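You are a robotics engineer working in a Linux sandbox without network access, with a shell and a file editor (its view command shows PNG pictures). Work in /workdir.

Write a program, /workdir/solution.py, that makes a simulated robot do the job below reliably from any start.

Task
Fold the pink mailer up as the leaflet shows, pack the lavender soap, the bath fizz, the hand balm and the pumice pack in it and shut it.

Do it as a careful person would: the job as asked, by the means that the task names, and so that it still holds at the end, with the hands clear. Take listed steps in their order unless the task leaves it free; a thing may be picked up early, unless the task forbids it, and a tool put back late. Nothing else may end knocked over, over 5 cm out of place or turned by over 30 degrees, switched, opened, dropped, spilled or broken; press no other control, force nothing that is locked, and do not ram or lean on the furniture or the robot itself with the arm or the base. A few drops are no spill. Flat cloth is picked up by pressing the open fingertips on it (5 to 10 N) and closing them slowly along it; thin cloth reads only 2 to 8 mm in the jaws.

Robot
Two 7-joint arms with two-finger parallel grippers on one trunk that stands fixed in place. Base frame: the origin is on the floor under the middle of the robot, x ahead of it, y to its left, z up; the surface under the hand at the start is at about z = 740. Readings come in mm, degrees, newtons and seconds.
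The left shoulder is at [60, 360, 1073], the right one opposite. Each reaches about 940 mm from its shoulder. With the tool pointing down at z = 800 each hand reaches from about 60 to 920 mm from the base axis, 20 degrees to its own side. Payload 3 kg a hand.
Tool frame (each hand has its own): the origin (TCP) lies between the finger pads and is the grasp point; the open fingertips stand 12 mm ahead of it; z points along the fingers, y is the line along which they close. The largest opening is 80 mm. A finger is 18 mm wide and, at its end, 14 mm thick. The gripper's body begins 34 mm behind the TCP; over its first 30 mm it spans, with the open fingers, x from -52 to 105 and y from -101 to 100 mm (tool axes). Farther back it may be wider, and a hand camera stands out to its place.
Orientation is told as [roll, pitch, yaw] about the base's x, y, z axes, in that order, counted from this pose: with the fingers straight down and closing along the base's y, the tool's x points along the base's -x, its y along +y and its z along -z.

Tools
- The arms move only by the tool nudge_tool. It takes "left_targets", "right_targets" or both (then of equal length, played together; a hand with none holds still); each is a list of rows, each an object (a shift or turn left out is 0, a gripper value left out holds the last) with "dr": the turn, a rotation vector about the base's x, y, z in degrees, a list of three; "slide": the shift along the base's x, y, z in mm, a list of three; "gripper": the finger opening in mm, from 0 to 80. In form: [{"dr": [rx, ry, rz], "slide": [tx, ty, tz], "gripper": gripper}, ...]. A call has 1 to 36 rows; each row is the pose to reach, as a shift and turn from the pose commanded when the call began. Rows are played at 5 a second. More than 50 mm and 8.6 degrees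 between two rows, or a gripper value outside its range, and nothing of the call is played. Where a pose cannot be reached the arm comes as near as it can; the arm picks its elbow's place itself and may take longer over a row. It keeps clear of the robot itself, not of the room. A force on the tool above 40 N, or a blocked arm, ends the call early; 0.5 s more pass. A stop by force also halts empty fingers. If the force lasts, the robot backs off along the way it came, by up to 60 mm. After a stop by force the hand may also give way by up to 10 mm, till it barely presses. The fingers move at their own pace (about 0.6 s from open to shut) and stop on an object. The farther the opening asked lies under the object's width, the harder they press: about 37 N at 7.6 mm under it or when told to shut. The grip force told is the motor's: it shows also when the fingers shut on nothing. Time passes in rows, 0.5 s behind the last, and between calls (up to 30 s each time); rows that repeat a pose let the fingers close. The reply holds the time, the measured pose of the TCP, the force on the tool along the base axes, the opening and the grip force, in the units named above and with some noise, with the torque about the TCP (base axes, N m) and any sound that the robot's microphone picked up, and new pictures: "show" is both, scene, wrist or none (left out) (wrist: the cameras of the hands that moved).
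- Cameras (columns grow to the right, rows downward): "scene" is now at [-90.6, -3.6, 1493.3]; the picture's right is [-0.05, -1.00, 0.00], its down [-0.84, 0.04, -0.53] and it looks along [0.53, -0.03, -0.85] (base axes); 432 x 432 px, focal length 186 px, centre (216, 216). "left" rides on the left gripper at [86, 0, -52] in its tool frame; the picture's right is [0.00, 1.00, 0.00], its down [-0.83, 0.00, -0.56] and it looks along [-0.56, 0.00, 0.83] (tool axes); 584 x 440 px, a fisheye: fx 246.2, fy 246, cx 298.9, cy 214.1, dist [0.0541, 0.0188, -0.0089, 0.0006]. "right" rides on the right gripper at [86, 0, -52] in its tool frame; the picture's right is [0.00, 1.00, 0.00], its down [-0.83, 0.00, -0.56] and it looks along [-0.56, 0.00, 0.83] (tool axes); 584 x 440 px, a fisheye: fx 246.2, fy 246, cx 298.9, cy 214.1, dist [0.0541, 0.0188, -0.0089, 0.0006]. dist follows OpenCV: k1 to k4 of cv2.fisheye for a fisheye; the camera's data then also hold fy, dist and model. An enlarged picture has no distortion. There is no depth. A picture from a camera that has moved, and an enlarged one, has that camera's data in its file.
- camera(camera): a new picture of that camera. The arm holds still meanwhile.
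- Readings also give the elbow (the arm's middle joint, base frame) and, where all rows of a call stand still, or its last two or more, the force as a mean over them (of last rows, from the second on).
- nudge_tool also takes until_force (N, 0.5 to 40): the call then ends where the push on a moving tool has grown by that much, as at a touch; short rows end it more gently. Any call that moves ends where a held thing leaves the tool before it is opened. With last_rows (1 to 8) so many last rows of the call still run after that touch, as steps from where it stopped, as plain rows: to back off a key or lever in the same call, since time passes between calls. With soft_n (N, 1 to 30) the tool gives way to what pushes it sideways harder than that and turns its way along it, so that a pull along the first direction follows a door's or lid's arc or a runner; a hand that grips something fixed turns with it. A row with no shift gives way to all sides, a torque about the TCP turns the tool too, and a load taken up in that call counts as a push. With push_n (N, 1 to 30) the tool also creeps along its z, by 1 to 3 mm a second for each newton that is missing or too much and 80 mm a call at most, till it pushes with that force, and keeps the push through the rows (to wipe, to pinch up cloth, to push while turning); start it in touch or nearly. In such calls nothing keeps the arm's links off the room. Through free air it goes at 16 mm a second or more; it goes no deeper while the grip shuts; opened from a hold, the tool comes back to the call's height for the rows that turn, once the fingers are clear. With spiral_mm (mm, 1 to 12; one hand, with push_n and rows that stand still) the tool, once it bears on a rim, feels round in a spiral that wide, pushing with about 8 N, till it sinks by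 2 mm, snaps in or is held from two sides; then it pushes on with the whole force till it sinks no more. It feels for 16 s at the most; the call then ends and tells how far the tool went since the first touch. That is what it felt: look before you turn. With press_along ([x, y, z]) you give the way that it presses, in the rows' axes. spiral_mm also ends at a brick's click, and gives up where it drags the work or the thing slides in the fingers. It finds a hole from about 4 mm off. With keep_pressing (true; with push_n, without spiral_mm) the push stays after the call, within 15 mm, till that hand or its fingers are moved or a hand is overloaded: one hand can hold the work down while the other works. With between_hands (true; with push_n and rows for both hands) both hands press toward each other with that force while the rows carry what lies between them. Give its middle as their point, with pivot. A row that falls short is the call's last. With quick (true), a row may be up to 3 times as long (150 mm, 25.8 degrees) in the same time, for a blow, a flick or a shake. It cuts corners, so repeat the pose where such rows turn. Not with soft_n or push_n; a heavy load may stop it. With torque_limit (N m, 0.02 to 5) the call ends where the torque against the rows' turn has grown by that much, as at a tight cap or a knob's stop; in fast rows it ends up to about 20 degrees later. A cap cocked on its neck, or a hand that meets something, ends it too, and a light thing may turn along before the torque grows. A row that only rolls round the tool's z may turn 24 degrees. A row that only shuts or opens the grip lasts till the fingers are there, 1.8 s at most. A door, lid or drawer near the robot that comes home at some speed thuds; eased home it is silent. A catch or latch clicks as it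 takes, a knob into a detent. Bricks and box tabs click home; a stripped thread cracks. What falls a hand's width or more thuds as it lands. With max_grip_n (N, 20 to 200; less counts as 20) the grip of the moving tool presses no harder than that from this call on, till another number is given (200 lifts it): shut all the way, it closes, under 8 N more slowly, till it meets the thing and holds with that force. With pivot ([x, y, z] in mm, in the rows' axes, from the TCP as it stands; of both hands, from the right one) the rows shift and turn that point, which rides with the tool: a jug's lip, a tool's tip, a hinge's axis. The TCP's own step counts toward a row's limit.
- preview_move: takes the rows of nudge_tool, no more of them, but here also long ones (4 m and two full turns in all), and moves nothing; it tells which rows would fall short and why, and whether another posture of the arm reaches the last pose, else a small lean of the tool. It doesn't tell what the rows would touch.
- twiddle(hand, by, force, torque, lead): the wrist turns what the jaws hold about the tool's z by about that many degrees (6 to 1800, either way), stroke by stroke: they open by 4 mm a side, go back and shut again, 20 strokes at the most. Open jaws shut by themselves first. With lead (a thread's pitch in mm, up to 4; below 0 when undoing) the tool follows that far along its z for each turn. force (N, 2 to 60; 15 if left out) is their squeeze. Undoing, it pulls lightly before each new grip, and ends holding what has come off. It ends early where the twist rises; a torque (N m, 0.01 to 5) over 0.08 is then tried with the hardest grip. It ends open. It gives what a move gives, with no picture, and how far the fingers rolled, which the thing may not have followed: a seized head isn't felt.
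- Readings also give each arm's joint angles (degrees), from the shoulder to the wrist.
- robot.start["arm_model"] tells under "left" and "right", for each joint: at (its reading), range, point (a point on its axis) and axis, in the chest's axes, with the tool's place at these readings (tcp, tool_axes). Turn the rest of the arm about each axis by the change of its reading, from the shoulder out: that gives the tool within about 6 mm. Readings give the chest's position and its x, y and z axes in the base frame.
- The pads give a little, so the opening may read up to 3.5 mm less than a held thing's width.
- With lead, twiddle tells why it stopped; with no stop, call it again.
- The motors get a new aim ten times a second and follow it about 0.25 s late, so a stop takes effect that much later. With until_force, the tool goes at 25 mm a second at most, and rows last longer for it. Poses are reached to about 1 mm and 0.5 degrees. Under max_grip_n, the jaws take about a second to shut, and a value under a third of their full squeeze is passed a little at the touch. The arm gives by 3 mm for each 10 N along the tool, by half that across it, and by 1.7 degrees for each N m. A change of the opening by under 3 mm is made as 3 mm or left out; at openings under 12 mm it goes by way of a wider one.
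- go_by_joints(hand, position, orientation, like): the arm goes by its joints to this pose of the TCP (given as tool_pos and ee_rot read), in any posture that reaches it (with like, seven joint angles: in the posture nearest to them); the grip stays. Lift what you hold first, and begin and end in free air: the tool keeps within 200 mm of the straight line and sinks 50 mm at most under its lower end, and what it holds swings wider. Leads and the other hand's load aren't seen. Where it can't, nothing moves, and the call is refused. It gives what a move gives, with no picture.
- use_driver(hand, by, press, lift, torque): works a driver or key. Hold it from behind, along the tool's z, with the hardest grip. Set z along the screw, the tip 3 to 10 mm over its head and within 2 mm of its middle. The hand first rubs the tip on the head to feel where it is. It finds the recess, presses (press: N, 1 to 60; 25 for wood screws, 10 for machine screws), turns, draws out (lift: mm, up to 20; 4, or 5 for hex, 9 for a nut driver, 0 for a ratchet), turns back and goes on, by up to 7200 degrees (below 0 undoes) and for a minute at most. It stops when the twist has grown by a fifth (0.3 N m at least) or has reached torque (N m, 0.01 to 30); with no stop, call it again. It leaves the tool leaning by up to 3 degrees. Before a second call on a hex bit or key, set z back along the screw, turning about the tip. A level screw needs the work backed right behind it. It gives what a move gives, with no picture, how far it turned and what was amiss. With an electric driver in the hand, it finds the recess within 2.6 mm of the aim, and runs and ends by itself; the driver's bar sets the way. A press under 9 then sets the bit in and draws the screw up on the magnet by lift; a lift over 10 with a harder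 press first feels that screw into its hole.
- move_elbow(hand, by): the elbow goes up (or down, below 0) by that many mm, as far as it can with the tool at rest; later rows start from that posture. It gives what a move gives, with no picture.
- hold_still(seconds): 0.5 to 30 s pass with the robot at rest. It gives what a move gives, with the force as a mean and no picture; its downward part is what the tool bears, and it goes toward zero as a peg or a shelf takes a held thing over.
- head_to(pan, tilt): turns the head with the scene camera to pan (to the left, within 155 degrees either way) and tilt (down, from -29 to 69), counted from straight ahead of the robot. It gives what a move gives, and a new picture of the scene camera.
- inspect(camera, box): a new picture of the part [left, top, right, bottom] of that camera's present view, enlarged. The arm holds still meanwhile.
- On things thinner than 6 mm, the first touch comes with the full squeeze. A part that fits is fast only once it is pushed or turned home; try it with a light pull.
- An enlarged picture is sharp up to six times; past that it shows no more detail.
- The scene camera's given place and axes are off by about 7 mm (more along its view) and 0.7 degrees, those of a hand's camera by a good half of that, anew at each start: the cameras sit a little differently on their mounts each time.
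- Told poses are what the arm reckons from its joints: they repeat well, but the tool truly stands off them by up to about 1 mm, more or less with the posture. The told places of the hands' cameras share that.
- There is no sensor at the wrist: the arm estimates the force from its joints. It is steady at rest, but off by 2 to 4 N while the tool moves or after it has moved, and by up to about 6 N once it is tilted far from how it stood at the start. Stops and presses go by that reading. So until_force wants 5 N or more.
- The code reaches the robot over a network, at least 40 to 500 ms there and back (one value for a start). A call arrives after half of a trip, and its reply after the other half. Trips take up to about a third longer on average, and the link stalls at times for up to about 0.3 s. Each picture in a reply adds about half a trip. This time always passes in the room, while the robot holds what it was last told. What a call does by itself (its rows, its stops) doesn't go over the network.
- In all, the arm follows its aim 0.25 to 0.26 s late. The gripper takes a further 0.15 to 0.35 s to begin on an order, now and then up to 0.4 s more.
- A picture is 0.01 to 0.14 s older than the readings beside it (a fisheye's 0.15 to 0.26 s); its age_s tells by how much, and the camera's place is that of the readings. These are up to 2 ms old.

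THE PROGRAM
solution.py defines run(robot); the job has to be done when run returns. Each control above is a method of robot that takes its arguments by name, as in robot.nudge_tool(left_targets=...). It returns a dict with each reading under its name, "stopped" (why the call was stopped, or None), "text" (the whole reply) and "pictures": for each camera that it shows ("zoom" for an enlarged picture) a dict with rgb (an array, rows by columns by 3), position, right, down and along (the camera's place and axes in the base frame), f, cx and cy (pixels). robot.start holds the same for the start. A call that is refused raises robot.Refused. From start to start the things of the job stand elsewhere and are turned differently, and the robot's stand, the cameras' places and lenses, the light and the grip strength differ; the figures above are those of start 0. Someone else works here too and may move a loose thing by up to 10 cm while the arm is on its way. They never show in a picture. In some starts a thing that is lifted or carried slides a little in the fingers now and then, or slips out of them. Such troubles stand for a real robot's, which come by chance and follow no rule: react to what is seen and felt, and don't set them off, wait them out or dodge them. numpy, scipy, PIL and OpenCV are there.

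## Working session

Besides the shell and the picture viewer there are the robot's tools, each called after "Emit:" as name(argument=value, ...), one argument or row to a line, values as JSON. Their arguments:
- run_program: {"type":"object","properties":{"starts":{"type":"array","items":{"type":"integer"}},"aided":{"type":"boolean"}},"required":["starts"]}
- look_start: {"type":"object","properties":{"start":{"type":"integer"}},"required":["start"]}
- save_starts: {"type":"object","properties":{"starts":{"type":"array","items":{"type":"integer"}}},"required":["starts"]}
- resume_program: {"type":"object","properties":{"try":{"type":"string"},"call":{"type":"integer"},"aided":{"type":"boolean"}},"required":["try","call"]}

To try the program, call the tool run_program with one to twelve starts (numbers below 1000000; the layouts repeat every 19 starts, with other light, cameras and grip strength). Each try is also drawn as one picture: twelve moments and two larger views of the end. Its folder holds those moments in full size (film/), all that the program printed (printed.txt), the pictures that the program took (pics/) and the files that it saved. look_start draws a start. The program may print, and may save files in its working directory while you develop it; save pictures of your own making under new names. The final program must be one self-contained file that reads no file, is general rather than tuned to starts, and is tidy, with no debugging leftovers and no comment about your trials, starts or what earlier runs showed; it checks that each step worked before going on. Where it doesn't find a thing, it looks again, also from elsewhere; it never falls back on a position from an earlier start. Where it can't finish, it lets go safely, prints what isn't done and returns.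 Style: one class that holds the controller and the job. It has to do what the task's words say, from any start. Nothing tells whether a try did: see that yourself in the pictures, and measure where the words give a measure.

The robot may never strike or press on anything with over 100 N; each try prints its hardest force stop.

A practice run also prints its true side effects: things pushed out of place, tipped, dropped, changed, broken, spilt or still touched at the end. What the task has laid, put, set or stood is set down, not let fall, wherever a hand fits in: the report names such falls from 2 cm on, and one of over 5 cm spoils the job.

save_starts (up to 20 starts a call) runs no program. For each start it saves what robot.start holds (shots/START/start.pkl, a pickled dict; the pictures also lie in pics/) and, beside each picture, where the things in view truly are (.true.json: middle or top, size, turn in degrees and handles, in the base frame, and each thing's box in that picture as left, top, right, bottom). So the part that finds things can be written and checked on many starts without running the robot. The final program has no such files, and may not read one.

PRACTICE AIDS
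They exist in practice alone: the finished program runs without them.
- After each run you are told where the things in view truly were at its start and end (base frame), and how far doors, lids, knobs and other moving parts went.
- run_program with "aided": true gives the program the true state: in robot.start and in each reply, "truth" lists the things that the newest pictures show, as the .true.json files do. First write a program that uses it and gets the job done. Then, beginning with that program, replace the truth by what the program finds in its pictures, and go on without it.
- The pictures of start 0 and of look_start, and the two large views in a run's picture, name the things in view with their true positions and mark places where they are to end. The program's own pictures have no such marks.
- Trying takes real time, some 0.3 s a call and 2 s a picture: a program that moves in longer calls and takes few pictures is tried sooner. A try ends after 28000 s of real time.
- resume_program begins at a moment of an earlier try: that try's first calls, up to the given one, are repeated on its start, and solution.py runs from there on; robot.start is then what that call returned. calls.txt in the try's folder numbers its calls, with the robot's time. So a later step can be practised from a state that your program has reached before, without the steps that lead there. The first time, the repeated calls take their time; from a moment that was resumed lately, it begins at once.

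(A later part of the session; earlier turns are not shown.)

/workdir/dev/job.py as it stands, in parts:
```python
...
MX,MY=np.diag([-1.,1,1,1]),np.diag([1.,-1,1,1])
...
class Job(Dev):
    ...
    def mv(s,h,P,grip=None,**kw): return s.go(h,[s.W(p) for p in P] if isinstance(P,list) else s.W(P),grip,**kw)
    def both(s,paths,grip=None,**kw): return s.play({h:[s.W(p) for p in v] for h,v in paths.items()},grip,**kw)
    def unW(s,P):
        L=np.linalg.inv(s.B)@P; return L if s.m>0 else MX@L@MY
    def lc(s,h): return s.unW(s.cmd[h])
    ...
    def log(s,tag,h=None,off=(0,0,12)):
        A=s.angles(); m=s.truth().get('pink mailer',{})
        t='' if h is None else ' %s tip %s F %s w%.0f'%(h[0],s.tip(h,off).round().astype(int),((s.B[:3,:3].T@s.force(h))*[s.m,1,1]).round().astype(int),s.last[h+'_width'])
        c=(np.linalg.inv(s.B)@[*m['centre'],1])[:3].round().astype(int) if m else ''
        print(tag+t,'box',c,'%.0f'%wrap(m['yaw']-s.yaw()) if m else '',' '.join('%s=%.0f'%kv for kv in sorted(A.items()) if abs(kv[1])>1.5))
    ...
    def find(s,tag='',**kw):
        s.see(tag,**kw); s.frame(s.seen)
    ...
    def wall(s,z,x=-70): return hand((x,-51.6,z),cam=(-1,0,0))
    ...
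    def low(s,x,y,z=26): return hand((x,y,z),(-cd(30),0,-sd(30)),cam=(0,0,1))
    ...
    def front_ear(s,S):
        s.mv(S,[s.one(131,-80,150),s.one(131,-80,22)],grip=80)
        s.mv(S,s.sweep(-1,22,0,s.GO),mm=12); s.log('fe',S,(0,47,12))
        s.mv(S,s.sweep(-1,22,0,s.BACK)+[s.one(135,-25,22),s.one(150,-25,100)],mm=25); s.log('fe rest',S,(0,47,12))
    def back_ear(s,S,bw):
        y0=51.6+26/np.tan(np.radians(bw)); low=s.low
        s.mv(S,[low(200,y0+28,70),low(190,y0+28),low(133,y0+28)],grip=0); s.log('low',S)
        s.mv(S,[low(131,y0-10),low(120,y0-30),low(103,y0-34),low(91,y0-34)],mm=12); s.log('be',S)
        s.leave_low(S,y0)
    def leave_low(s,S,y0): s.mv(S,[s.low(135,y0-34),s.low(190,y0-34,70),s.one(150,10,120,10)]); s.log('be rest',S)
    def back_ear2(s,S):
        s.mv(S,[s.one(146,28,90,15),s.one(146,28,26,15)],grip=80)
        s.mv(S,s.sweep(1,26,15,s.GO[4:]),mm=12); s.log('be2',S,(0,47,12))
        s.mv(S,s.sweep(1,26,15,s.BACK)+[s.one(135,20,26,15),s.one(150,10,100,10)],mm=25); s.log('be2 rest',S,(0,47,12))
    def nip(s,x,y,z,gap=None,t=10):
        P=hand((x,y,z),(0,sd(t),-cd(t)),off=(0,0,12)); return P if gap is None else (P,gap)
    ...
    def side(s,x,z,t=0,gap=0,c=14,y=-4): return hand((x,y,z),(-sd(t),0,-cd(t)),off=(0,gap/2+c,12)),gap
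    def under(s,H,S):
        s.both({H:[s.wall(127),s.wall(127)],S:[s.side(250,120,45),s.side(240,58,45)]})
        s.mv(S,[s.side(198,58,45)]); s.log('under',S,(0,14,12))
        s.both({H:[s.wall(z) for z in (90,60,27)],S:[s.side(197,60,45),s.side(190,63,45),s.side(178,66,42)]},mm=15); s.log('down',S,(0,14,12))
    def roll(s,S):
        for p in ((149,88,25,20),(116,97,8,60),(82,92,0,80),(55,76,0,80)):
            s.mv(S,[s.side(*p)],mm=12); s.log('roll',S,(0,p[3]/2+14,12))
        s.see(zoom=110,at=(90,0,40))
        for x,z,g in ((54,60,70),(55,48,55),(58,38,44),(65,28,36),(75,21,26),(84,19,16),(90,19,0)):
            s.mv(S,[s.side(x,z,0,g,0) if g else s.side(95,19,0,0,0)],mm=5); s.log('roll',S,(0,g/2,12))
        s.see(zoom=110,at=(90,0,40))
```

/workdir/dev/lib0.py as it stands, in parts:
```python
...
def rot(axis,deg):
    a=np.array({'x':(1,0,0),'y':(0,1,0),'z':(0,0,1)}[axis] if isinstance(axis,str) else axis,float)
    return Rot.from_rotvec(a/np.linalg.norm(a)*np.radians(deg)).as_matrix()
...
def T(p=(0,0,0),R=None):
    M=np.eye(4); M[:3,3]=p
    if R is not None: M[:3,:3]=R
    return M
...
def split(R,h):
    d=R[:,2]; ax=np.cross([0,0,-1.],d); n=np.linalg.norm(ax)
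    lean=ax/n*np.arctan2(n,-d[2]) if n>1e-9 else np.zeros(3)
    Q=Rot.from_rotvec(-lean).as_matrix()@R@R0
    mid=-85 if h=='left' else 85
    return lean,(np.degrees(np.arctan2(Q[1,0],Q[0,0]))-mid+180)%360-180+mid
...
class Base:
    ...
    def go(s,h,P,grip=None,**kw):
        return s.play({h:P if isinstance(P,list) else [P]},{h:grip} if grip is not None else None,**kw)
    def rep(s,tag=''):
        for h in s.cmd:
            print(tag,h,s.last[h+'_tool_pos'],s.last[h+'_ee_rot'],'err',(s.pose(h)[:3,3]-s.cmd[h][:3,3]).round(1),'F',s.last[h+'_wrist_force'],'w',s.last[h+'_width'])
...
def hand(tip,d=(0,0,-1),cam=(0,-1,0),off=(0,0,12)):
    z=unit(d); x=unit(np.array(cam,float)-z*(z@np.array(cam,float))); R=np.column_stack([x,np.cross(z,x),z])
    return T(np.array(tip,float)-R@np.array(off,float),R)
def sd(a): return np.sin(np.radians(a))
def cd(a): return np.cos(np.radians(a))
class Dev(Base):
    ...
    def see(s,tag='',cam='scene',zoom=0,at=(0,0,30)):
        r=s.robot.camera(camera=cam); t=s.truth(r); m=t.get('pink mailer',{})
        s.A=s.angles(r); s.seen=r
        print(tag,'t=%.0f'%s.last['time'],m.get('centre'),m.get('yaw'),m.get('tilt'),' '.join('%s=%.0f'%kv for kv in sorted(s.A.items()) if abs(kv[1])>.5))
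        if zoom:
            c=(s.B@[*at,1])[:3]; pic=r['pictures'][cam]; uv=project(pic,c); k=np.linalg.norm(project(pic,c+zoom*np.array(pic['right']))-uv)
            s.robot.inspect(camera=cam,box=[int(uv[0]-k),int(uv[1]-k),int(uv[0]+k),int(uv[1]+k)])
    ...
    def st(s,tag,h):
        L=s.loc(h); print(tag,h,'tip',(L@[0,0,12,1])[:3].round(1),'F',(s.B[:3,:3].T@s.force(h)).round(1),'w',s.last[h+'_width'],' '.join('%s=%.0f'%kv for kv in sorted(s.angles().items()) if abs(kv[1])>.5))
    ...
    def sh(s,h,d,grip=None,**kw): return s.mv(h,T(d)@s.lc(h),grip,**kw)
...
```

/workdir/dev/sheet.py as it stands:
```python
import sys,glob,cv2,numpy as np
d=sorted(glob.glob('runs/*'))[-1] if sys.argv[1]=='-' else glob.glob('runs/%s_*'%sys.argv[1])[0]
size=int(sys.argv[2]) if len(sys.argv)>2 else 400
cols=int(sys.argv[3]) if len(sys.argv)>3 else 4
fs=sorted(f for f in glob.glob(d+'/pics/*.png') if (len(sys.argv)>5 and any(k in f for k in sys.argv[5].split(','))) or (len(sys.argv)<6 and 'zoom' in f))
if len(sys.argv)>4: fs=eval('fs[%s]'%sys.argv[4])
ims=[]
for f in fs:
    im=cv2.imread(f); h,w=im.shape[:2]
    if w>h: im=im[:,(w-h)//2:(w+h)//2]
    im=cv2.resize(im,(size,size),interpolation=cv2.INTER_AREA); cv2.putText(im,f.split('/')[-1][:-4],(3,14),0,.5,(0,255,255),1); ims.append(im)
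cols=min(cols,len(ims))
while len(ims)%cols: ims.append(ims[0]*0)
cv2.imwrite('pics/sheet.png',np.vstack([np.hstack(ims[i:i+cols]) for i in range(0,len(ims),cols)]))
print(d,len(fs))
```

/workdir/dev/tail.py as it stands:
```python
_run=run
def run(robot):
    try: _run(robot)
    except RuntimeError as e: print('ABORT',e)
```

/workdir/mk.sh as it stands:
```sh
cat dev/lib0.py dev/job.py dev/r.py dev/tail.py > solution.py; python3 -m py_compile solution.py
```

Emit:
resume_program(
  try="036_start11",
  call=65,
  aided=true,
)

```text
start 11: the program ran to its end; ended at 225 s after 22 calls; force stops 0; side effects: none; picture: runs/042_start11/film.png
truly, at the start (base frame, mm): pink mailer middle [482.0, -4.0, 741.0], turned -88.0 degrees; lavender soap middle [384.0, 219.0, 749.0], turned 143.0 degrees; pink mailer inside top [486.0, -4.0, 743.0], turned -88.0 degrees; bath fizz middle [403.0, 371.0, 749.0], turned -88.0 degrees; hand balm middle [430.0, -338.0, 749.0], turned -157.0 degrees; pumice pack middle [571.0, -418.0, 749.0], turned -167.0 degrees; pink mailer right inner wall middle [488.0, -195.0, 741.0], turned to -0.0 degrees (shut 90.0, open 0.0); pink mailer right wall top middle [487.0, -164.0, 741.0], turned to -0.0 degrees (shut 90.0, open 0.0); pink mailer right outer wall middle [486.0, -132.0, 741.0], turned to -0.0 degrees (shut 90.0, open 0.0); pink mailer left inner wall middle [476.0, 187.0, 741.0], turned to -0.0 degrees (shut 90.0, open 0.0); pink mailer left wall top middle [477.0, 156.0, 741.0], turned to -0.0 degrees (shut 90.0, open 0.0); pink mailer right back ear middle [565.0, -119.0, 741.0], turned to 0.0 degrees (shut 90.0, open 0.0); pink mailer right front ear middle [407.0, -124.0, 741.0], turned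 to -0.0 degrees (shut 90.0, open 0.0); pink mailer left back ear middle [558.0, 116.0, 741.0], turned to 0.0 degrees (shut 90.0, open 0.0); pink mailer left outer wall middle [478.0, 123.0, 741.0], turned to -0.0 degrees (shut 90.0, open 0.0); pink mailer left lid wing middle [639.0, 109.0, 741.0], turned to 0.0 degrees (shut 90.0, open 0.0)
truly, at the end (base frame, mm): pink mailer middle [468.0, -89.0, 742.0], turned -78.0 degrees; lavender soap middle [479.0, 470.0, 749.0], turned -180.0 degrees; pink mailer inside top [472.0, -88.0, 743.0], turned -78.0 degrees; bath fizz middle [569.0, 470.0, 749.0], turned 0.0 degrees; hand balm middle [481.0, -470.0, 749.0], turned 180.0 degrees; pumice pack middle [571.0, -418.0, 749.0], turned -167.0 degrees; pink mailer front wall middle [412.0, -101.0, 770.0], turned to 78.6 degrees (shut 90.0, open 0.0); pink mailer back wall middle [526.0, -76.0, 770.0], turned to 73.9 degrees (shut 90.0, open 0.0); pink mailer right front ear middle [454.0, -190.0, 773.0], turned to 87.1 degrees (shut 90.0, open 0.0); pink mailer right back ear middle [528.0, -181.0, 774.0], turned to 69.2 degrees (shut 90.0, open 0.0); pink mailer left front ear middle [410.0, 5.0, 773.0], turned to 66.1 degrees (shut 90.0, open 0.0); pink mailer lid middle [555.0, -70.0, 842.0], turned to -9.2 degrees (shut 90.0, open 0.0); pink mailer right outer wall middle [495.0, -213.0, 741.0], turned to -0.0 degrees (shut 90.0, open 0.0); pink mailer left back ear middle [498.0, 38.0, 769.0], turned to 7.7 degrees (shut 90.0, open 0.0); pink mailer left outer wall middle [440.0, 36.0, 742.0], turned to 0.1 degrees (shut 90.0, open 0.0); pink mailer left inner wall middle [427.0, 98.0, 742.0], turned to 0.1 degrees (shut 90.0, open 0.0)
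truly, parts that move: pink mailer right inner wall turns from 90 (shut) to 0 (open) degrees: -0 at the start, -0 to -0 on the way, -0 at the end; pink mailer right wall top turns from 90 (shut) to 0 (open) degrees: -0 at the start, -0 to -0 on the way, 0 at the end; pink mailer right outer wall turns from 90 (shut) to 0 (open) degrees: -0 at the start, -0 to 1.7 on the way, -0 at the end; pink mailer left inner wall turns from 90 (shut) to 0 (open) degrees: -0 at the start, -0 to 0.1 on the way, 0.1 at the end; pink mailer left wall top turns from 90 (shut) to 0 (open) degrees: -0 at the start, -0 to 0.3 on the way, 0.3 at the end; pink mailer right back ear turns from 90 (shut) to 0 (open) degrees: 0 at the start, 0 to 114.6 on the way, 69.2 at the end; pink mailer right front ear turns from 90 (shut) to 0 (open) degrees: -0 at the start, -0 to 99.5 on the way, 87.1 at the end; pink mailer left back ear turns from 90 (shut) to 0 (open) degrees: 0 at the start, -1.1 to 11.5 on the way, 7.7 at the end
walls t=174 [471.0, 1.0, 742.0] -89.0 0 bw=83 fw=90 lfe=-1 rbe=114 rfe=87
be rest r tip [197   9 120] F [0 0 0] w0 box [0 0 2] 0 bw=75 fw=90
near r tip [82 11 36] F [2 2 0] w22 box [1 1 2] 0 bw=72 fw=93 rbe=97 rfe=87
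down r tip [84  4 23] F [-8  8 19] w11 box [ 2 -2  1] -2 bw=72 fw=93 rbe=105 rfe=88
nip r tip [88  4 23] F [ 3  5 22] w3 box [ 3 -2  1] -2 bw=72 fw=93 rbe=103 rfe=87
held r tip [94  3 23] F [ 0  5 22] w3 box [ 3 -2  1] -2 bw=72 fw=93 rbe=96 rfe=81
 t=188 [468.0, -3.0, 741.0] -92.0 0 bw=72 fw=93 lfe=-1 rbe=96 rfe=81
end t=192 [467.0, -3.0, 742.0] -92.0 0 bw=72 fw=93 lfe=-1 rbe=95 rfe=80
fe l tip [ 60 -31  21] F [4 0 0] w80 box [ 6 -8  2] 3 bw=78 lfe=148 rbe=96 rfe=88
fe rest l tip [149 -25  98] F [ 0 -1  1] w80 box [  6 -11   2] 5 bw=80 fw=80 rbe=97 rfe=87
low l tip [133  80  25] F [-1  0  2] w0 box [  6 -10   2] 5 bw=80 fw=80 rbe=97 rfe=87
be l tip [92 19 25] F [ 2 -1  2] w0 box [ 18 -25   4] 15 bw=80 fw=79 lbe=12 llw=-6 rbe=108 rfe=100 row=2
be rest l tip [197  10 118] F [0 1 2] w0 box [ 16 -23   4] 14 bw=80 fw=79 rbe=106 rfe=98
  note: stopped in row 7 (right hand): the held thing left the tool; the commanded pose is now the measured one
be2 l tip [99 13 25] F [-1  0  1] w80 box [61 -6  1] 14 bw=76 fw=79 lbe=7 rbe=70 rfe=87
be2 rest l tip [150  10 100] F [-1  0  0] w80 box [89 -2  2] 12 bw=74 fw=79 lbe=8 lfe=66 lid=-9 rbe=69 rfe=87
ears t=224 [468.0, -89.0, 742.0] -78.0 0 bw=74 fw=79 lbe=8 lfe=66 lid=-9 rbe=69 rfe=87
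```

```bash
cd /workdir; python3 - <<'EOF'
s=open('dev/job.py').read()
a=s.index("    def under(s,H,S):")
s=s[:a]+'''    def under(s,H,S):
        P=s.lc(H); up=lambda z: T((0,0,z))@P
        s.both({H:[up(100),up(100)],S:[s.side(250,120,45),s.side(240,58,45)]})
        s.mv(S,[s.side(198,58,45)]); s.log('under',S,(0,14,12))
        s.both({H:[up(z) for z in (63,33,0)],S:[s.side(197,60,45),s.side(190,63,45),s.side(178,66,42)]},mm=15); s.log('down',S,(0,14,12))
    def roll(s,S):
        s.mv(S,[s.side(149,88,25,0),s.side(116,97,8,0)],mm=14); s.log('roll',S,(0,14,12))
        s.mv(S,[s.side(82,92,0,0),s.side(55,76,0,0)],mm=14); s.log('roll',S,(0,14,12))
        s.mv(S,[s.side(50,88,0,0),s.side(50,88,0,0)[0]],mm=14)
    def roll(s,S):
        s.mv(S,[s.side(149,88,25,0),s.side(116,97,8,0)],mm=14); s.log('roll',S,(0,14,12))
        for p in ((100,96,0,26),(82,92,0,50),(55,76,0,50)):
            s.mv(S,[s.side(*p)],mm=14); s.log('roll',S,(0,p[3]/2+14,12))
        for x,z,g in ((55,46,50),(60,33,42),(68,25,33),(77,21,24),(85,19,16),(90,19,0)):
            s.mv(S,[s.side(x,z,0,g,0) if g else s.side(95,19,0,0,0)],mm=7); s.log('roll',S,(0,g/2,12))
            print([l for l in s.last['text'].split('\\n') if 'sound' in l or 'click' in l])
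'''
open('dev/job.py','w').write(s)
EOF
cat > dev/r.py <<'EOF'
def run(robot):
    b=Job(robot); b.find('walls')
    b.m=-1; b.front_ear('left'); b.back_ear('left',77); b.back_ear2('left'); b.find('ears')
    b.under('right','left'); b.roll('left'); b.see(zoom=90,at=(-90,0,40)); b.see(cam='left')
    b.sh('left',(0,0,-4)); b.log('push','left'); print(b.last['text'])
    b.go('left',b.cmd['left'],grip=30); b.sh('left',(0,0,80)); b.see('end',zoom=150)
EOF
sh mk.sh; python3 dev/mock.py; tail -3 runs/041_start11/calls.txt
```

```text
mock ok: 32 calls, 54 s
81 196.8 s nudge_tool
82 197.2 s camera
83 197.8 s inspect
```

Emit:
resume_program(
  try="041_start11",
  call=82,
  aided=true,
)

```text
start 11: the program ran to its end; ended at 260 s after 32 calls; force stops 0; side effects: gift box right front ear is still touched; gift box right back ear is still touched; picture: runs/043_start11/film.png
truly, at the start (base frame, mm): pink mailer middle [482.0, -4.0, 741.0], turned -88.0 degrees; lavender soap middle [384.0, 219.0, 749.0], turned 143.0 degrees; pink mailer inside top [486.0, -4.0, 743.0], turned -88.0 degrees; bath fizz middle [403.0, 371.0, 749.0], turned -88.0 degrees; hand balm middle [430.0, -338.0, 749.0], turned -157.0 degrees; pumice pack middle [571.0, -418.0, 749.0], turned -167.0 degrees; pink mailer right inner wall middle [488.0, -195.0, 741.0], turned to -0.0 degrees (shut 90.0, open 0.0); pink mailer right wall top middle [487.0, -164.0, 741.0], turned to -0.0 degrees (shut 90.0, open 0.0); pink mailer right outer wall middle [486.0, -132.0, 741.0], turned to -0.0 degrees (shut 90.0, open 0.0); pink mailer left inner wall middle [476.0, 187.0, 741.0], turned to -0.0 degrees (shut 90.0, open 0.0); pink mailer left wall top middle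 [477.0, 156.0, 741.0], turned to -0.0 degrees (shut 90.0, open 0.0); pink mailer right back ear middle [565.0, -119.0, 741.0], turned to 0.0 degrees (shut 90.0, open 0.0); pink mailer right front ear middle [407.0, -124.0, 741.0], turned to -0.0 degrees (shut 90.0, open 0.0); pink mailer left back ear middle [558.0, 116.0, 741.0], turned to 0.0 degrees (shut 90.0, open 0.0); pink mailer left outer wall middle [478.0, 123.0, 741.0], turned to -0.0 degrees (shut 90.0, open 0.0); pink mailer left lid wing middle [639.0, 109.0, 741.0], turned to 0.0 degrees (shut 90.0, open 0.0)
truly, at the end (base frame, mm): pink mailer middle [465.0, 1.0, 742.0], turned -90.0 degrees; lavender soap middle [479.0, 470.0, 749.0], turned -180.0 degrees; pink mailer inside top [469.0, 1.0, 744.0], turned -90.0 degrees; bath fizz middle [569.0, 470.0, 749.0], turned 0.0 degrees; hand balm middle [481.0, -470.0, 749.0], turned 180.0 degrees; pumice pack middle [571.0, -418.0, 749.0], turned -167.0 degrees; pink mailer right front ear middle [438.0, -94.0, 770.0], turned to 89.3 degrees (shut 90.0, open 0.0); pink mailer right back ear middle [506.0, -94.0, 776.0], turned to 89.1 degrees (shut 90.0, open 0.0); pink mailer right outer wall middle [466.0, -126.0, 743.0], turned to 0.6 degrees (shut 90.0, open 0.0); pink mailer right wall top middle [466.0, -159.0, 743.0], turned to 1.2 degrees (shut 90.0, open 0.0); pink mailer left lid wing middle [562.0, 110.0, 839.0], turned to -1.5 degrees (shut 90.0, open 0.0); pink mailer left back ear middle [526.0, 119.0, 767.0], turned to -1.0 degrees (shut 90.0, open 0.0); pink mailer right inner wall middle [466.0, -190.0, 745.0], turned to 1.2 degrees (shut 90.0, open 0.0); pink mailer left front ear middle [415.0, 118.0, 771.0], turned to -0.0 degrees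 (shut 90.0, open 0.0); pink mailer front wall middle [416.0, 1.0, 772.0], turned to 92.5 degrees (shut 90.0, open 0.0); pink mailer back wall middle [527.0, 2.0, 769.0], turned to 70.6 degrees (shut 90.0, open 0.0)
truly, parts that move: pink mailer right inner wall turns from 90 (shut) to 0 (open) degrees: -0 at the start, -0 to 1.2 on the way, 1.2 at the end; pink mailer right wall top turns from 90 (shut) to 0 (open) degrees: -0 at the start, -0 to 1.3 on the way, 1.2 at the end; pink mailer right outer wall turns from 90 (shut) to 0 (open) degrees: -0 at the start, -0 to 6.6 on the way, 0.6 at the end; pink mailer left inner wall turns from 90 (shut) to 0 (open) degrees: -0 at the start, -0.5 to 12.9 on the way, -0.5 at the end; pink mailer left wall top turns from 90 (shut) to 0 (open) degrees: -0 at the start, -0 to 45.4 on the way, 36.5 at the end; pink mailer right back ear turns from 90 (shut) to 0 (open) degrees: 0 at the start, 0 to 114.6 on the way, 89.1 at the end; pink mailer right front ear turns from 90 (shut) to 0 (open) degrees: -0 at the start, -0 to 98.5 on the way, 89.3 at the end; pink mailer left back ear turns from 90 (shut) to 0 (open) degrees: 0 at the start, -1.1 to 0 on the way, -1 at the end
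[197  10 120] F [0 0 1] w0 box [ 7 12  1] -7 bw=76 fw=92 rbe=100 rfe=98
be2 l tip [61 31 26] F [2 2 1] w80 box [ 6 10  1] -6 fw=92 rbe=99 rfe=97
be2 rest l tip [149   9 100] F [-1 -1  1] w80 box [ 6 10  2] -6 bw=76 fw=92 rbe=99 rfe=97
ears t=228 [478.0, -6.0, 742.0] -97.0 0 bw=76 fw=92 rbe=99 rfe=97
under l tip [199  -4  58] F [2 1 2] w0 box [ -1 -12  97] 7 bw=74 fw=91 low=2 lwt=2 rbe=95 rfe=95
down l tip [179  -4  66] F [ 2 -1  0] w0 box [ -7 -12  15] 7 fw=93 liw=13 low=3 lwt=45 rbe=90 rfe=91 row=7
roll l tip [117  -4  96] F [-1  1  2] w0 box [ -5 -12   2] 7 rbe=90 rfe=90
roll l tip [100  -4  96] F [-1 -1  0] w26 box [ -6 -13   2] 7 fw=93 rbe=90 rfe=90
roll l tip [81 -3 92] F [0 0 3] w50 box [ -6 -13   2] 7 fw=93 rbe=90 rfe=90
roll l tip [57  0 79] F [9 3 6] w50 box [ -5 -14   2] 7 fw=93 rbe=88 rfe=88
roll l tip [57  4 52] F [ 7 12 11] w50 box [ -5 -17   1] 8 bw=74 rbe=88 rfe=88
[]
roll l tip [61  5 40] F [ 3 13 14] w42 box [ -6 -18   1] 8 bw=74 rbe=88 rfe=88
[]
roll l tip [67  4 33] F [ 1 13 15] w33 box [ -7 -18   1] 7 bw=73 lwt=37 rbe=88 rfe=88
[]
roll l tip [75  4 29] F [-2 14 15] w24 box [ -8 -17   1] 7 bw=73 lwt=37 rbe=89 rfe=88
[]
roll l tip [83  4 26] F [-3 13 12] w16 box [ -8 -17   1] 6 bw=72 llw=-2 lwt=36 rbe=89 rfe=89
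[]
roll l tip [92  3 25] F [-4 14 11] w0 box [ -8 -17   2] 6 bw=72 llw=-2 lwt=36 rbe=90 rfe=89
[]
 t=254 [462.0, 4.0, 742.0] -91.0 0 bw=72 lbe=-1 llw=-2 lwt=36 rbe=90 rfe=89 row=1 rwt=1
 t=254 [462.0, 4.0, 742.0] -91.0 0 bw=72 lbe=-1 llw=-2 lwt=36 rbe=90 rfe=89 row=1 rwt=1
push l tip [93  3 23] F [-2 12 14] w0 box [ -8 -17   2] 6 bw=72 llw=-4 lwt=36 rbe=90 rfe=89
time: 256.3
left_tool_pos: [492.5, 86.5, 774.7]
left_ee_rot: [-1.8, 0.1, -4.5]
left_wrist_force: [12.0, -3.8, 14.4]
left_wrist_torque: [-0.64, 0.59, 1.17]
left_width: 0.0
left_gripper_force: 20.8
left_joint angles: [12.8, 28.7, 16.3, 133.1, -18.4, 19.6, 40.0]
left_elbow: [270.0, 288.1, 1312.0]
right_tool_pos: [463.2, -91.8, 773.4]
right_ee_rot: [-1.7, -11.0, 2.9]
right_wrist_force: [-11.5, 3.4, -3.8]
right_wrist_torque: [-0.59, -0.76, 1.22]
right_width: 3.0
right_gripper_force: 26.3
right_joint angles: [3.8, 28.4, 23.2, 136.6, -67.4, 17.6, 85.7]
right_elbow: [274.1, -312.9, 1315.0]
left joints allow a turn about the tool's z of: [280.0, -130.0]
chest position: [0.1, -0.0, 1073.1]
chest axes: [[1.0, 0.0, 0.0002], [0.0, 1.0, 0.0], [-0.0002, 0.0, 1.0]]
head pan, tilt: [-3.2, 54.2]
end t=259 [465.0, 1.0, 742.0] -90.0 1 bw=71 fw=92 lbe=-1 llw=-2 rbe=89 rfe=89 riw=1 row=1 rwt=1
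```

```bash
cd /workdir; head -8 runs/043_start11/printed.txt; python3 dev/sheet.py - 400 3 0:99 zoom,left
```

```text
walls t=197 [468.0, 0.0, 742.0] -91.0 0 bw=77 fw=93 lfe=-1 rbe=92 rfe=92
fe l tip [ 60 -30  22] F [2 0 2] w80 box [ 6 23  1] -14 bw=76 fw=92 rbe=97 rfe=92
fe rest l tip [150 -25  99] F [0 1 1] w80 box [ 7 26  2] -16 bw=76 fw=92 lid=-9 rbe=98 rfe=92
low l tip [133  86  26] F [-1 -1  1] w0 box [ 6 19  1] -12 rbe=99 rfe=94
be l tip [92 24 27] F [2 0 5] w0 box [ 9 15  1] -9 fw=93 lfe=11 rbe=102 rfe=98
be rest l tip [197  10 120] F [0 0 1] w0 box [ 7 12  1] -7 bw=76 fw=92 rbe=100 rfe=98
be2 l tip [61 31 26] F [2 2 1] w80 box [ 6 10  1] -6 fw=92 rbe=99 rfe=97
be2 rest l tip [149   9 100] F [-1 -1  1] w80 box [ 6 10  2] -6 bw=76 fw=92 rbe=99 rfe=97
runs/043_start11 3
```

View /workdir/pics/sheet.png

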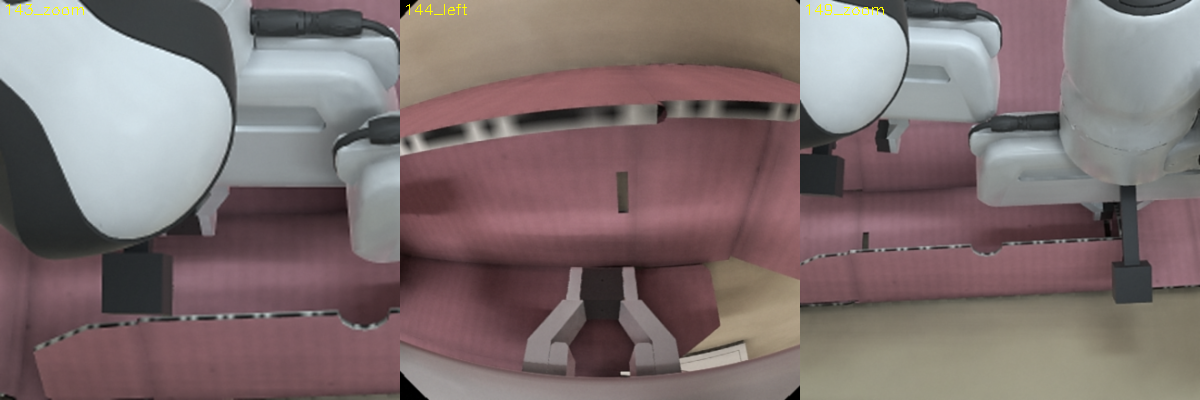

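```bash
cd /workdir; cat > dev/r.py <<'EOF'
def run(robot):
    b=Job(robot); b.find('walls'); S='right'
    for x,z,g in ((77,21,24),(85,19,16),(90,19,0)):
        b.mv(S,[b.side(x,z,0,g,0) if g else b.side(95,19,0,0,0)],mm=7); b.log('roll',S,(0,g/2,12)); print(b.last['right_gripper_force'],b.last.get('sound'))
    b.see(cam='right')
    b.sh(S,(0,0,-4)); b.log('push',S); b.sh(S,(0,0,-4)); b.log('push',S); print(b.last['text'])
    b.go(S,b.cmd[S],grip=30); b.log('open',S); b.sh(S,(0,0,50)); b.see('end',zoom=100,at=(90,0,40)); b.see(cam='right')
EOF
sh mk.sh; python3 dev/mock.py
```

```text
mock ok: 13 calls, 20 s
```

Emit:
resume_program(
  try="037_start11",
  call=82,
  aided=true,
)

```text
start 11: the program ran to its end; ended at 214 s after 12 calls; force stops 0; side effects: gift box front is still touched; gift box right roll is still touched; gift box right inner is still touched; picture: runs/044_start11/film.png
truly, at the start (base frame, mm): pink mailer middle [482.0, -4.0, 741.0], turned -88.0 degrees; lavender soap middle [384.0, 219.0, 749.0], turned 143.0 degrees; pink mailer inside top [486.0, -4.0, 743.0], turned -88.0 degrees; bath fizz middle [403.0, 371.0, 749.0], turned -88.0 degrees; hand balm middle [430.0, -338.0, 749.0], turned -157.0 degrees; pumice pack middle [571.0, -418.0, 749.0], turned -167.0 degrees; pink mailer right inner wall middle [488.0, -195.0, 741.0], turned to -0.0 degrees (shut 90.0, open 0.0); pink mailer right wall top middle [487.0, -164.0, 741.0], turned to -0.0 degrees (shut 90.0, open 0.0); pink mailer right outer wall middle [486.0, -132.0, 741.0], turned to -0.0 degrees (shut 90.0, open 0.0); pink mailer left inner wall middle [476.0, 187.0, 741.0], turned to -0.0 degrees (shut 90.0, open 0.0); pink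 mailer left wall top middle [477.0, 156.0, 741.0], turned to -0.0 degrees (shut 90.0, open 0.0); pink mailer right back ear middle [565.0, -119.0, 741.0], turned to 0.0 degrees (shut 90.0, open 0.0); pink mailer right front ear middle [407.0, -124.0, 741.0], turned to -0.0 degrees (shut 90.0, open 0.0); pink mailer left back ear middle [558.0, 116.0, 741.0], turned to 0.0 degrees (shut 90.0, open 0.0); pink mailer left outer wall middle [478.0, 123.0, 741.0], turned to -0.0 degrees (shut 90.0, open 0.0); pink mailer left lid wing middle [639.0, 109.0, 741.0], turned to 0.0 degrees (shut 90.0, open 0.0)
truly, at the end (base frame, mm): pink mailer middle [470.0, 1.0, 742.0], turned -89.0 degrees; lavender soap middle [479.0, 470.0, 749.0], turned -180.0 degrees; pink mailer inside top [474.0, 1.0, 744.0], turned -89.0 degrees; bath fizz middle [569.0, 470.0, 749.0], turned 0.0 degrees; hand balm middle [481.0, -470.0, 749.0], turned 180.0 degrees; pumice pack middle [571.0, -418.0, 749.0], turned -167.0 degrees; pink mailer right wall top middle [472.0, -108.0, 803.0], turned to 40.9 degrees (shut 90.0, open 0.0); pink mailer right inner wall middle [471.0, -79.0, 799.0], turned to 74.9 degrees (shut 90.0, open 0.0); pink mailer right outer wall middle [472.0, -103.0, 772.0], turned to 77.3 degrees (shut 90.0, open 0.0); pink mailer left front ear middle [417.0, 118.0, 769.0], turned to -0.9 degrees (shut 90.0, open 0.0); pink mailer right front ear middle [442.0, -94.0, 771.0], turned to 88.4 degrees (shut 90.0, open 0.0); pink mailer right back ear middle [514.0, -96.0, 777.0], turned to 83.1 degrees (shut 90.0, open 0.0); pink mailer front wall middle [419.0, 1.0, 771.0], turned to 89.8 degrees (shut 90.0, open 0.0); pink mailer left outer wall middle [469.0, 129.0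, 742.0], turned to 0.9 degrees (shut 90.0, open 0.0); pink mailer left wall top middle [469.0, 161.0, 742.0], turned to 0.0 degrees (shut 90.0, open 0.0); pink mailer right lid wing middle [576.0, -105.0, 837.0], turned to 0.1 degrees (shut 90.0, open 0.0)
truly, parts that move: pink mailer right inner wall turns from 90 (shut) to 0 (open) degrees: -0 at the start, -0 to 115.4 on the way, 74.9 at the end; pink mailer right wall top turns from 90 (shut) to 0 (open) degrees: -0 at the start, -0 to 70.4 on the way, 40.9 at the end; pink mailer right outer wall turns from 90 (shut) to 0 (open) degrees: -0 at the start, -0 to 90.5 on the way, 77.3 at the end; pink mailer left inner wall turns from 90 (shut) to 0 (open) degrees: -0 at the start, -0 to -0 on the way, -0 at the end; pink mailer left wall top turns from 90 (shut) to 0 (open) degrees: -0 at the start, -0 to -0 on the way, 0 at the end; pink mailer right back ear turns from 90 (shut) to 0 (open) degrees: 0 at the start, 0 to 114.6 on the way, 83.1 at the end; pink mailer right front ear turns from 90 (shut) to 0 (open) degrees: -0 at the start, -0 to 90.2 on the way, 88.4 at the end; pink mailer left back ear turns from 90 (shut) to 0 (open) degrees: 0 at the start, -1.1 to 0 on the way, -1 at the end
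walls t=200 [470.0, 0.0, 742.0] -90.0 0 bw=64 fw=90 lfe=-1 rbe=89 rfe=89 riw=103 row=89 rwt=55
roll r tip [77 -4 22] F [-3  0  3] w24 box [-1  0  1] -0 bw=64 fw=90 rbe=89 rfe=89 riw=106 row=89 rwt=54
2.5 None
roll r tip [84 -4 20] F [-5 -2  5] w19 box [1 0 1] -0 bw=64 fw=90 rbe=89 rfe=89 riw=113 row=89 rwt=53
10.5 None
roll r tip [93 -4 20] F [-6 -1  1] w16 box [1 0 2] -0 bw=64 fw=90 rbe=89 rfe=90 riw=115 row=90 rwt=53
17.6 None
 t=205 [470.0, -1.0, 742.0] -90.0 0 bw=64 fw=90 lfe=-1 rbe=89 rfe=90 riw=115 row=90 rwt=54
push r tip [93 -4 19] F [-4 -1 11] w16 box [1 0 1] -0 bw=64 fw=90 rbe=89 rfe=90 riw=115 row=90 rwt=54
push r tip [94 -4 19] F [-1 -4 20] w16 box [1 0 1] -0 bw=65 fw=90 rbe=89 rfe=90 riw=115 row=90 rwt=54
time: 208.1
left_tool_pos: [418.0, 68.9, 779.0]
left_ee_rot: [0.2, -0.3, -89.8]
left_wrist_force: [1.4, -6.1, -0.4]
left_wrist_torque: [0.01, -0.05, -0.04]
left_width: 3.0
left_gripper_force: 25.8
left_joint angles: [14.7, 23.8, 19.5, 142.0, -27.3, 16.8, -30.8]
left_elbow: [245.0, 283.1, 1331.1]
right_tool_pos: [466.7, -93.3, 771.2]
right_ee_rot: [0.7, -0.4, 0.4]
right_wrist_force: [-3.8, 1.3, 19.7]
right_wrist_torque: [0.38, 0.04, 0.01]
right_width: 15.9
right_gripper_force: 15.2
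right_joint angles: [-1.5, 30.2, 28.6, 135.9, -40.4, 21.1, 61.7]
right_elbow: [283.1, -325.9, 1309.9]
right joints allow a turn about the tool's z of: [110.0, -290.0]
chest position: [0.0, -0.0, 1073.1]
chest axes: [[1.0, 0.0, 0.0003], [0.0, 1.0, 0.0], [-0.0003, 0.0, 1.0]]
head pan, tilt: [-3.2, 54.2]
open r tip [91 -4 20] F [-2  1  3] w31 box [ 0 -1  1] -0 bw=65 fw=90 rbe=89 rfe=89 riw=110 row=89 rwt=50
end t=212 [470.0, 1.0, 742.0] -89.0 0 fw=90 lbe=-1 lfe=-1 low=1 rbe=83 rfe=88 riw=75 row=77 rwt=41
 t=212 [470.0, 1.0, 742.0] -89.0 0 fw=90 lfe=-1 low=1 rbe=83 rfe=88 riw=75 row=77 rwt=41
```

```bash
cd /workdir; python3 dev/sheet.py - 500 3 0:99 zoom,right
```

```text
runs/044_start11 3
```

View /workdir/pics/sheet.png

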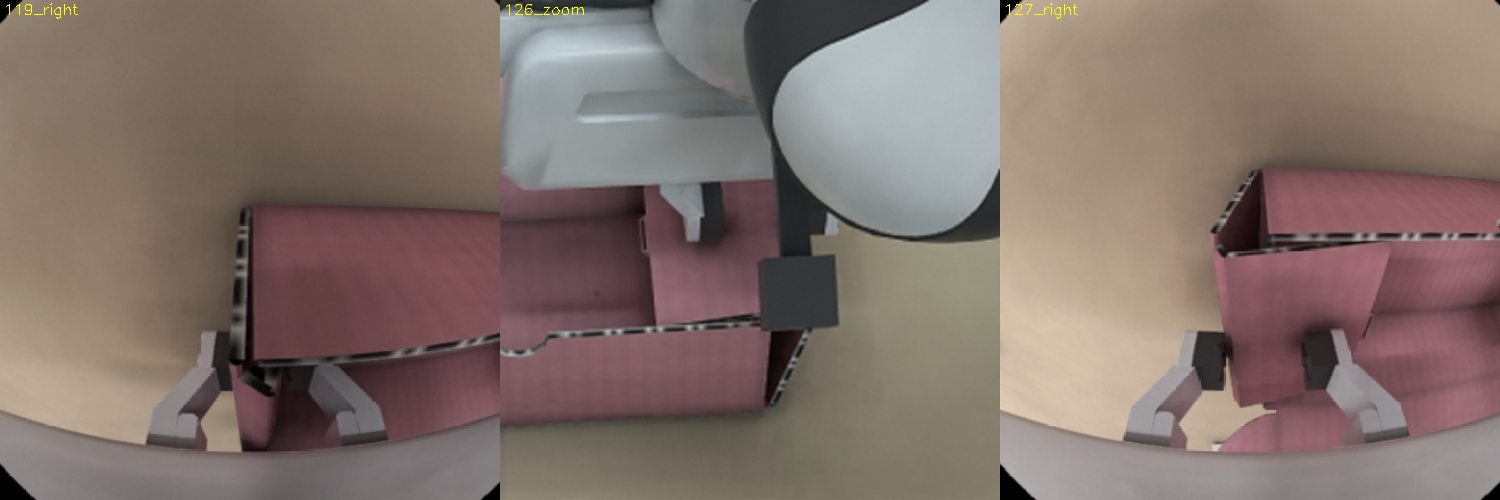

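```bash
cd /workdir; python3 - <<'EOF'
s=open('dev/job.py').read()
a=s.index("    def nip(s,")
s=s[:a]+'''    def about(s,p,axis,deg): return T(p)@T(R=rot(axis,deg))@T(-np.array(p,float))
    def hold(s,z=27,fw=90,x=-70): return s.about((0,-51.6,1.4),'x',90-fw)@s.wall(z,x)
    def prop(s,S,bw):
        y0=51.6+26/np.tan(np.radians(bw)); low=s.low
        s.mv(S,[low(200,y0-28,70),low(190,y0-28),low(133,y0-28)],grip=0); s.log('low',S)
        s.mv(S,[low(131,y0+12),low(122,y0+34)],mm=12); s.log('prop',S)
        s.mv(S,[low(105,y0+42),low(91,y0+42)],mm=12); s.log('prop',S)
        s.mv(S,[low(135,y0+46),low(190,y0+46,70)]); s.log('prop rest',S)
    def side(s,x,z,t=0,gap=0,c=14,y=-6): return hand((x,y,z),(-sd(t),0,-cd(t)),off=(0,gap/2+c,12)),gap
    def under(s,H,S,edge):
        P=s.lc(H); up=lambda a: T((0,0,a*.4))@s.about((-edge,0,0),'y',-a)@P
        s.both({H:[up(15),up(15)],S:[s.side(250,120,45),s.side(240,54,45)]}); s.log('tilt',S,(0,14,12))
        s.mv(S,[s.side(196,54,45)]); s.log('under',S,(0,14,12))
        s.both({H:[up(a) for a in (10,5,0)],S:[s.side(196,57,45),s.side(190,62,45),s.side(178,66,42)]},mm=15); s.log('down',S,(0,14,12))
    def roll(s,S):
        s.mv(S,[s.side(149,88,25,0),s.side(116,97,8,0),s.side(100,96,0,26),s.side(82,92,0,50)],mm=14); s.log('roll',S,(0,39,12))
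        s.mv(S,[s.side(55,76,0,50),s.side(55,46,0,50,0)],mm=14); s.log('roll',S,(0,25,12))
        for x,z,g in ((62,31,40),(74,22,27),(85,19,16),(90,19,0)):
            s.mv(S,[s.side(x,z,0,g,0) if g else s.side(95,19,0,0,0)],mm=7); s.log('roll',S,(0,g/2,12))
'''
open('dev/job.py','w').write(s)
EOF
cat > dev/r.py <<'EOF'
def run(robot):
    b=Job(robot); b.find('walls'); b.B=T((470,0,740),rot('z',-90)); L,R='left','right'
    b.leave_low(R,58)
    b.m=-1; b.mv(R,[b.hold(130,x=-62),b.hold(70,x=-62),b.hold(27,x=-62)],grip=30); b.mv(R,b.lc(R),grip=0,max_grip_n=200); b.log('took',R)
    b.mv(L,b.lc(L),grip=30); b.both({L:[T((30,0,90))@b.lc(L)],R:[b.hold(27,86,-62)]})
    b.prop(L,75); b.see('prop',zoom=150,at=(-90,50,40))
    b.m=1; b.both({L:[b.hold(130,x=-110),b.hold(110),b.hold(70),b.hold(27)],R:[b.unW(b.B@MX@b.hold(27,90,-62)@MY)]*4},{L:30}); b.mv(L,b.lc(L),grip=0,max_grip_n=200); b.log('took',L)
    b.mv(R,b.lc(R),grip=30); b.sh(R,(30,0,90))
    for tau in (0,4,8):
        b.mv(L,b.about((0,51.6,0),'x',-tau)@b.hold(27,93),mm=5); b.see('tau %d'%tau); b.rep()
    b.see('end',zoom=200)
EOF
sh mk.sh; python3 dev/mock.py
```

```text
mock ok: 24 calls, 41 s
```

Emit:
resume_program(
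  try="036_start11",
  call=65,
  aided=true,
)

```text
start 11: the program ran to its end; ended at 219 s after 24 calls; force stops 0; side effects: gift box front is still touched; picture: runs/045_start11/film.png
truly, at the start (base frame, mm): pink mailer middle [482.0, -4.0, 741.0], turned -88.0 degrees; lavender soap middle [384.0, 219.0, 749.0], turned 143.0 degrees; pink mailer inside top [486.0, -4.0, 743.0], turned -88.0 degrees; bath fizz middle [403.0, 371.0, 749.0], turned -88.0 degrees; hand balm middle [430.0, -338.0, 749.0], turned -157.0 degrees; pumice pack middle [571.0, -418.0, 749.0], turned -167.0 degrees; pink mailer right inner wall middle [488.0, -195.0, 741.0], turned to -0.0 degrees (shut 90.0, open 0.0); pink mailer right wall top middle [487.0, -164.0, 741.0], turned to -0.0 degrees (shut 90.0, open 0.0); pink mailer right outer wall middle [486.0, -132.0, 741.0], turned to -0.0 degrees (shut 90.0, open 0.0); pink mailer left inner wall middle [476.0, 187.0, 741.0], turned to -0.0 degrees (shut 90.0, open 0.0); pink mailer left wall top middle [477.0, 156.0, 741.0], turned to -0.0 degrees (shut 90.0, open 0.0); pink mailer right back ear middle [565.0, -119.0, 741.0], turned to 0.0 degrees (shut 90.0, open 0.0); pink mailer right front ear middle [407.0, -124.0, 741.0], turned to -0.0 degrees (shut 90.0, open 0.0); pink mailer left back ear middle [558.0, 116.0, 741.0], turned to 0.0 degrees (shut 90.0, open 0.0); pink mailer left outer wall middle [478.0, 123.0, 741.0], turned to -0.0 degrees (shut 90.0, open 0.0); pink mailer left lid wing middle [639.0, 109.0, 741.0], turned to 0.0 degrees (shut 90.0, open 0.0)
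truly, at the end (base frame, mm): pink mailer middle [472.0, 0.0, 749.0], turned -90.0 degrees; lavender soap middle [479.0, 470.0, 749.0], turned -180.0 degrees; pink mailer inside top [476.0, 0.0, 750.0], turned -90.0 degrees; bath fizz middle [569.0, 470.0, 749.0], turned 0.0 degrees; hand balm middle [481.0, -470.0, 749.0], turned 180.0 degrees; pumice pack middle [571.0, -418.0, 749.0], turned -167.0 degrees; pink mailer left front ear middle [426.0, 117.0, 783.0], turned to -0.9 degrees (shut 90.0, open 0.0); pink mailer front wall middle [426.0, 0.0, 784.0], turned to 92.7 degrees (shut 90.0, open 0.0); pink mailer left outer wall middle [473.0, 127.0, 749.0], turned to 0.3 degrees (shut 90.0, open 0.0); pink mailer right front ear middle [447.0, -96.0, 779.0], turned to 87.2 degrees (shut 90.0, open 0.0); pink mailer left wall top middle [473.0, 159.0, 749.0], turned to -0.0 degrees (shut 90.0, open 0.0); pink mailer left back ear middle [549.0, 116.0, 753.0], turned to -2.0 degrees (shut 90.0, open 0.0); pink mailer right outer wall middle [471.0, -128.0, 749.0], turned to 0.7 degrees (shut 90.0, open 0.0); pink mailer left inner wall middle [473.0, 191.0, 749.0], turned to 0.0 degrees (shut 90.0, open 0.0); pink mailer back wall middle [549.0, -1.0, 755.0], turned to 34.3 degrees (shut 90.0, open 0.0); pink mailer right wall top middle [470.0, -160.0, 750.0], turned to 0.2 degrees (shut 90.0, open 0.0)
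truly, parts that move: pink mailer right inner wall turns from 90 (shut) to 0 (open) degrees: -0 at the start, -0 to -0 on the way, -0 at the end; pink mailer right wall top turns from 90 (shut) to 0 (open) degrees: -0 at the start, -0 to 0.2 on the way, 0.2 at the end; pink mailer right outer wall turns from 90 (shut) to 0 (open) degrees: -0 at the start, -0 to 1.7 on the way, 0.7 at the end; pink mailer left inner wall turns from 90 (shut) to 0 (open) degrees: -0 at the start, -0 to -0 on the way, 0 at the end; pink mailer left wall top turns from 90 (shut) to 0 (open) degrees: -0 at the start, -0.1 to -0 on the way, -0 at the end; pink mailer right back ear turns from 90 (shut) to 0 (open) degrees: 0 at the start, 0 to 114.6 on the way, 58.5 at the end; pink mailer right front ear turns from 90 (shut) to 0 (open) degrees: -0 at the start, -0 to 87.3 on the way, 87.2 at the end; pink mailer left back ear turns from 90 (shut) to 0 (open) degrees: 0 at the start, -15.1 to 0 on the way, -2 at the end
walls t=174 [471.0, 1.0, 742.0] -89.0 0 bw=83 fw=90 lfe=-1 rbe=114 rfe=87
be rest r tip [197  10 120] F [-1  0  0] w0 box [0 0 2] 0 bw=75 fw=90
took r tip [-62 -52  27] F [-1  0  1] w3 box [ 0 -1  2] 0 bw=74 fw=90 rbe=59 rfe=87
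low l tip [133  30  25] F [-1 -1  2] w0 box [0 0 2] 0 fw=86 rbe=59 rfe=87
prop l tip [121  92  25] F [-1 -4  3] w0 box [4 8 5] -6 fw=85 lbe=-15 low=-2 rbe=59 rfe=87 row=2
prop l tip [ 90 101  25] F [-1  0  3] w0 box [1 1 2] -1 bw=16 fw=86 lid=-9 rfe=87
prop rest l tip [189 104  69] F [-2  0  1] w0 box [0 0 2] 0 bw=32 fw=86 lbe=-2 rbe=58 rfe=87
prop t=200 [470.0, 0.0, 742.0] -90.0 0 bw=32 fw=86 lbe=-2 rbe=58 rfe=87 row=1
took l tip [-70 -52  26] F [ 0 -1  1] w3 box [0 0 2] 0 fw=90 lbe=-2 rbe=58 rfe=87
tau 0 t=213 [470.0, -1.0, 742.0] -90.0 0 bw=34 fw=92 lbe=-2 lfe=-1 rbe=58 rfe=87 row=1
 left [420.5, 69.3, 778.2] [-3.0, -0.2, -90.2] err [ 0.1 -0.7 -0.7] F [-0.4, -0.9, 2.5] w 3.0
 right [417.8, -91.6, 868.3] [-0.1, -0.4, 89.8] err [-0.6  0.4 -0.7] F [1.3, 0.9, -0.1] w 30.0
tau 4 t=215 [470.0, -1.0, 745.0] -90.0 4 bw=34 fw=93 lbe=-2 lfe=-1 rfe=87 row=1
 left [423.9, 69.1, 784.8] [-7.3, -0.1, -90.4] err [ 0.6 -0.9 -1.1] F [-0.2, 1.5, 1.2] w 3.0
 right [417.9, -91.6, 868.3] [-0.1, -0.4, 89.8] err [-0.5  0.4 -0.7] F [1.3, 0.8, -0.1] w 30.0
tau 8 t=217 [472.0, 0.0, 749.0] -90.0 8 bw=34 fw=93 lbe=-2 lfe=-1 rfe=87 row=1
 left [428.0, 69.9, 791.2] [-11.1, -0.2, -90.5] err [ 1.2 -0.1 -1.5] F [-0.9, 0.3, 1.9] w 3.0
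 right [417.9, -91.6, 868.2] [-0.1, -0.4, 89.8] err [-0.5  0.4 -0.8] F [1.4, -0.2, -1.1] w 30.0
end t=217 [472.0, 0.0, 749.0] -90.0 8 bw=34 fw=93 lbe=-2 lfe=-1 rfe=87 row=1
```

```bash
cd /workdir; python3 dev/sheet.py - 500 3 0:99 zoom,right
```

```text
runs/045_start11 2
```

```bash
cd /workdir; cat dev/top.py; python3 - <<'EOF'
import json,glob,pickle
F=json.load(open('dev/frames.json'))
for S in range(19):
    t={}
    for f in glob.glob(f'shots/{S}/pics/*.true.json'):
        d=json.load(open(f)); d=d if isinstance(d,list) else d.get('things',d)
        for e in d: t[e['name']]=e
    l=t.get('mailer leaflet',{}); st=pickle.load(open(f'shots/{S}/start.pkl','rb'))
    print(S,[round(v) for v in F[str(S)]],'leaf',l.get('centre'),l.get('yaw'),[ [round(v) for v in t[n]['centre'][:2]] if n in t else None for n in ('lavender soap','bath fizz','hand balm','pumice pack')], 'f',round(st['pictures']['scene']['f']))
print(l)
EOF
```

```text
import sys,pickle; sys.path.insert(0,'dev')
from lib0 import *
ims=[]
for s in map(int,sys.argv[1:]):
    st=pickle.load(open(f'shots/{s}/start.pkl','rb')); p=st['pictures']['scene']
    xs=np.arange(1000,-100,-2.5); ys=np.arange(700,-700,-2.5)
    P=np.stack([*np.meshgrid(xs,ys,indexing='ij'),np.full((len(xs),len(ys)),740.)],-1)
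    uv=project(p,P).astype(np.float32); im=cv2.remap(p['rgb'],uv[...,0],uv[...,1],cv2.INTER_CUBIC)[...,::-1].copy()
    for x in range(0,1001,100):
        r=int((1000-x)/2.5); cv2.putText(im,str(x),(0,r+4),0,.35,(0,255,255),1)
        for y in range(-600,601,100): cv2.circle(im,(int((700-y)/2.5),r),1,(0,0,255),-1)
    cv2.putText(im,str(s),(500,20),0,.6,(0,255,255),1); ims.append(im)
cv2.imwrite('pics/top.png',np.vstack([np.hstack(ims[i:i+3]) for i in range(0,len(ims),3)]))Traceback (most recent call last):
  File "<stdin>", line 9, in <module>
TypeError: list indices must be integers or slices, not str
```

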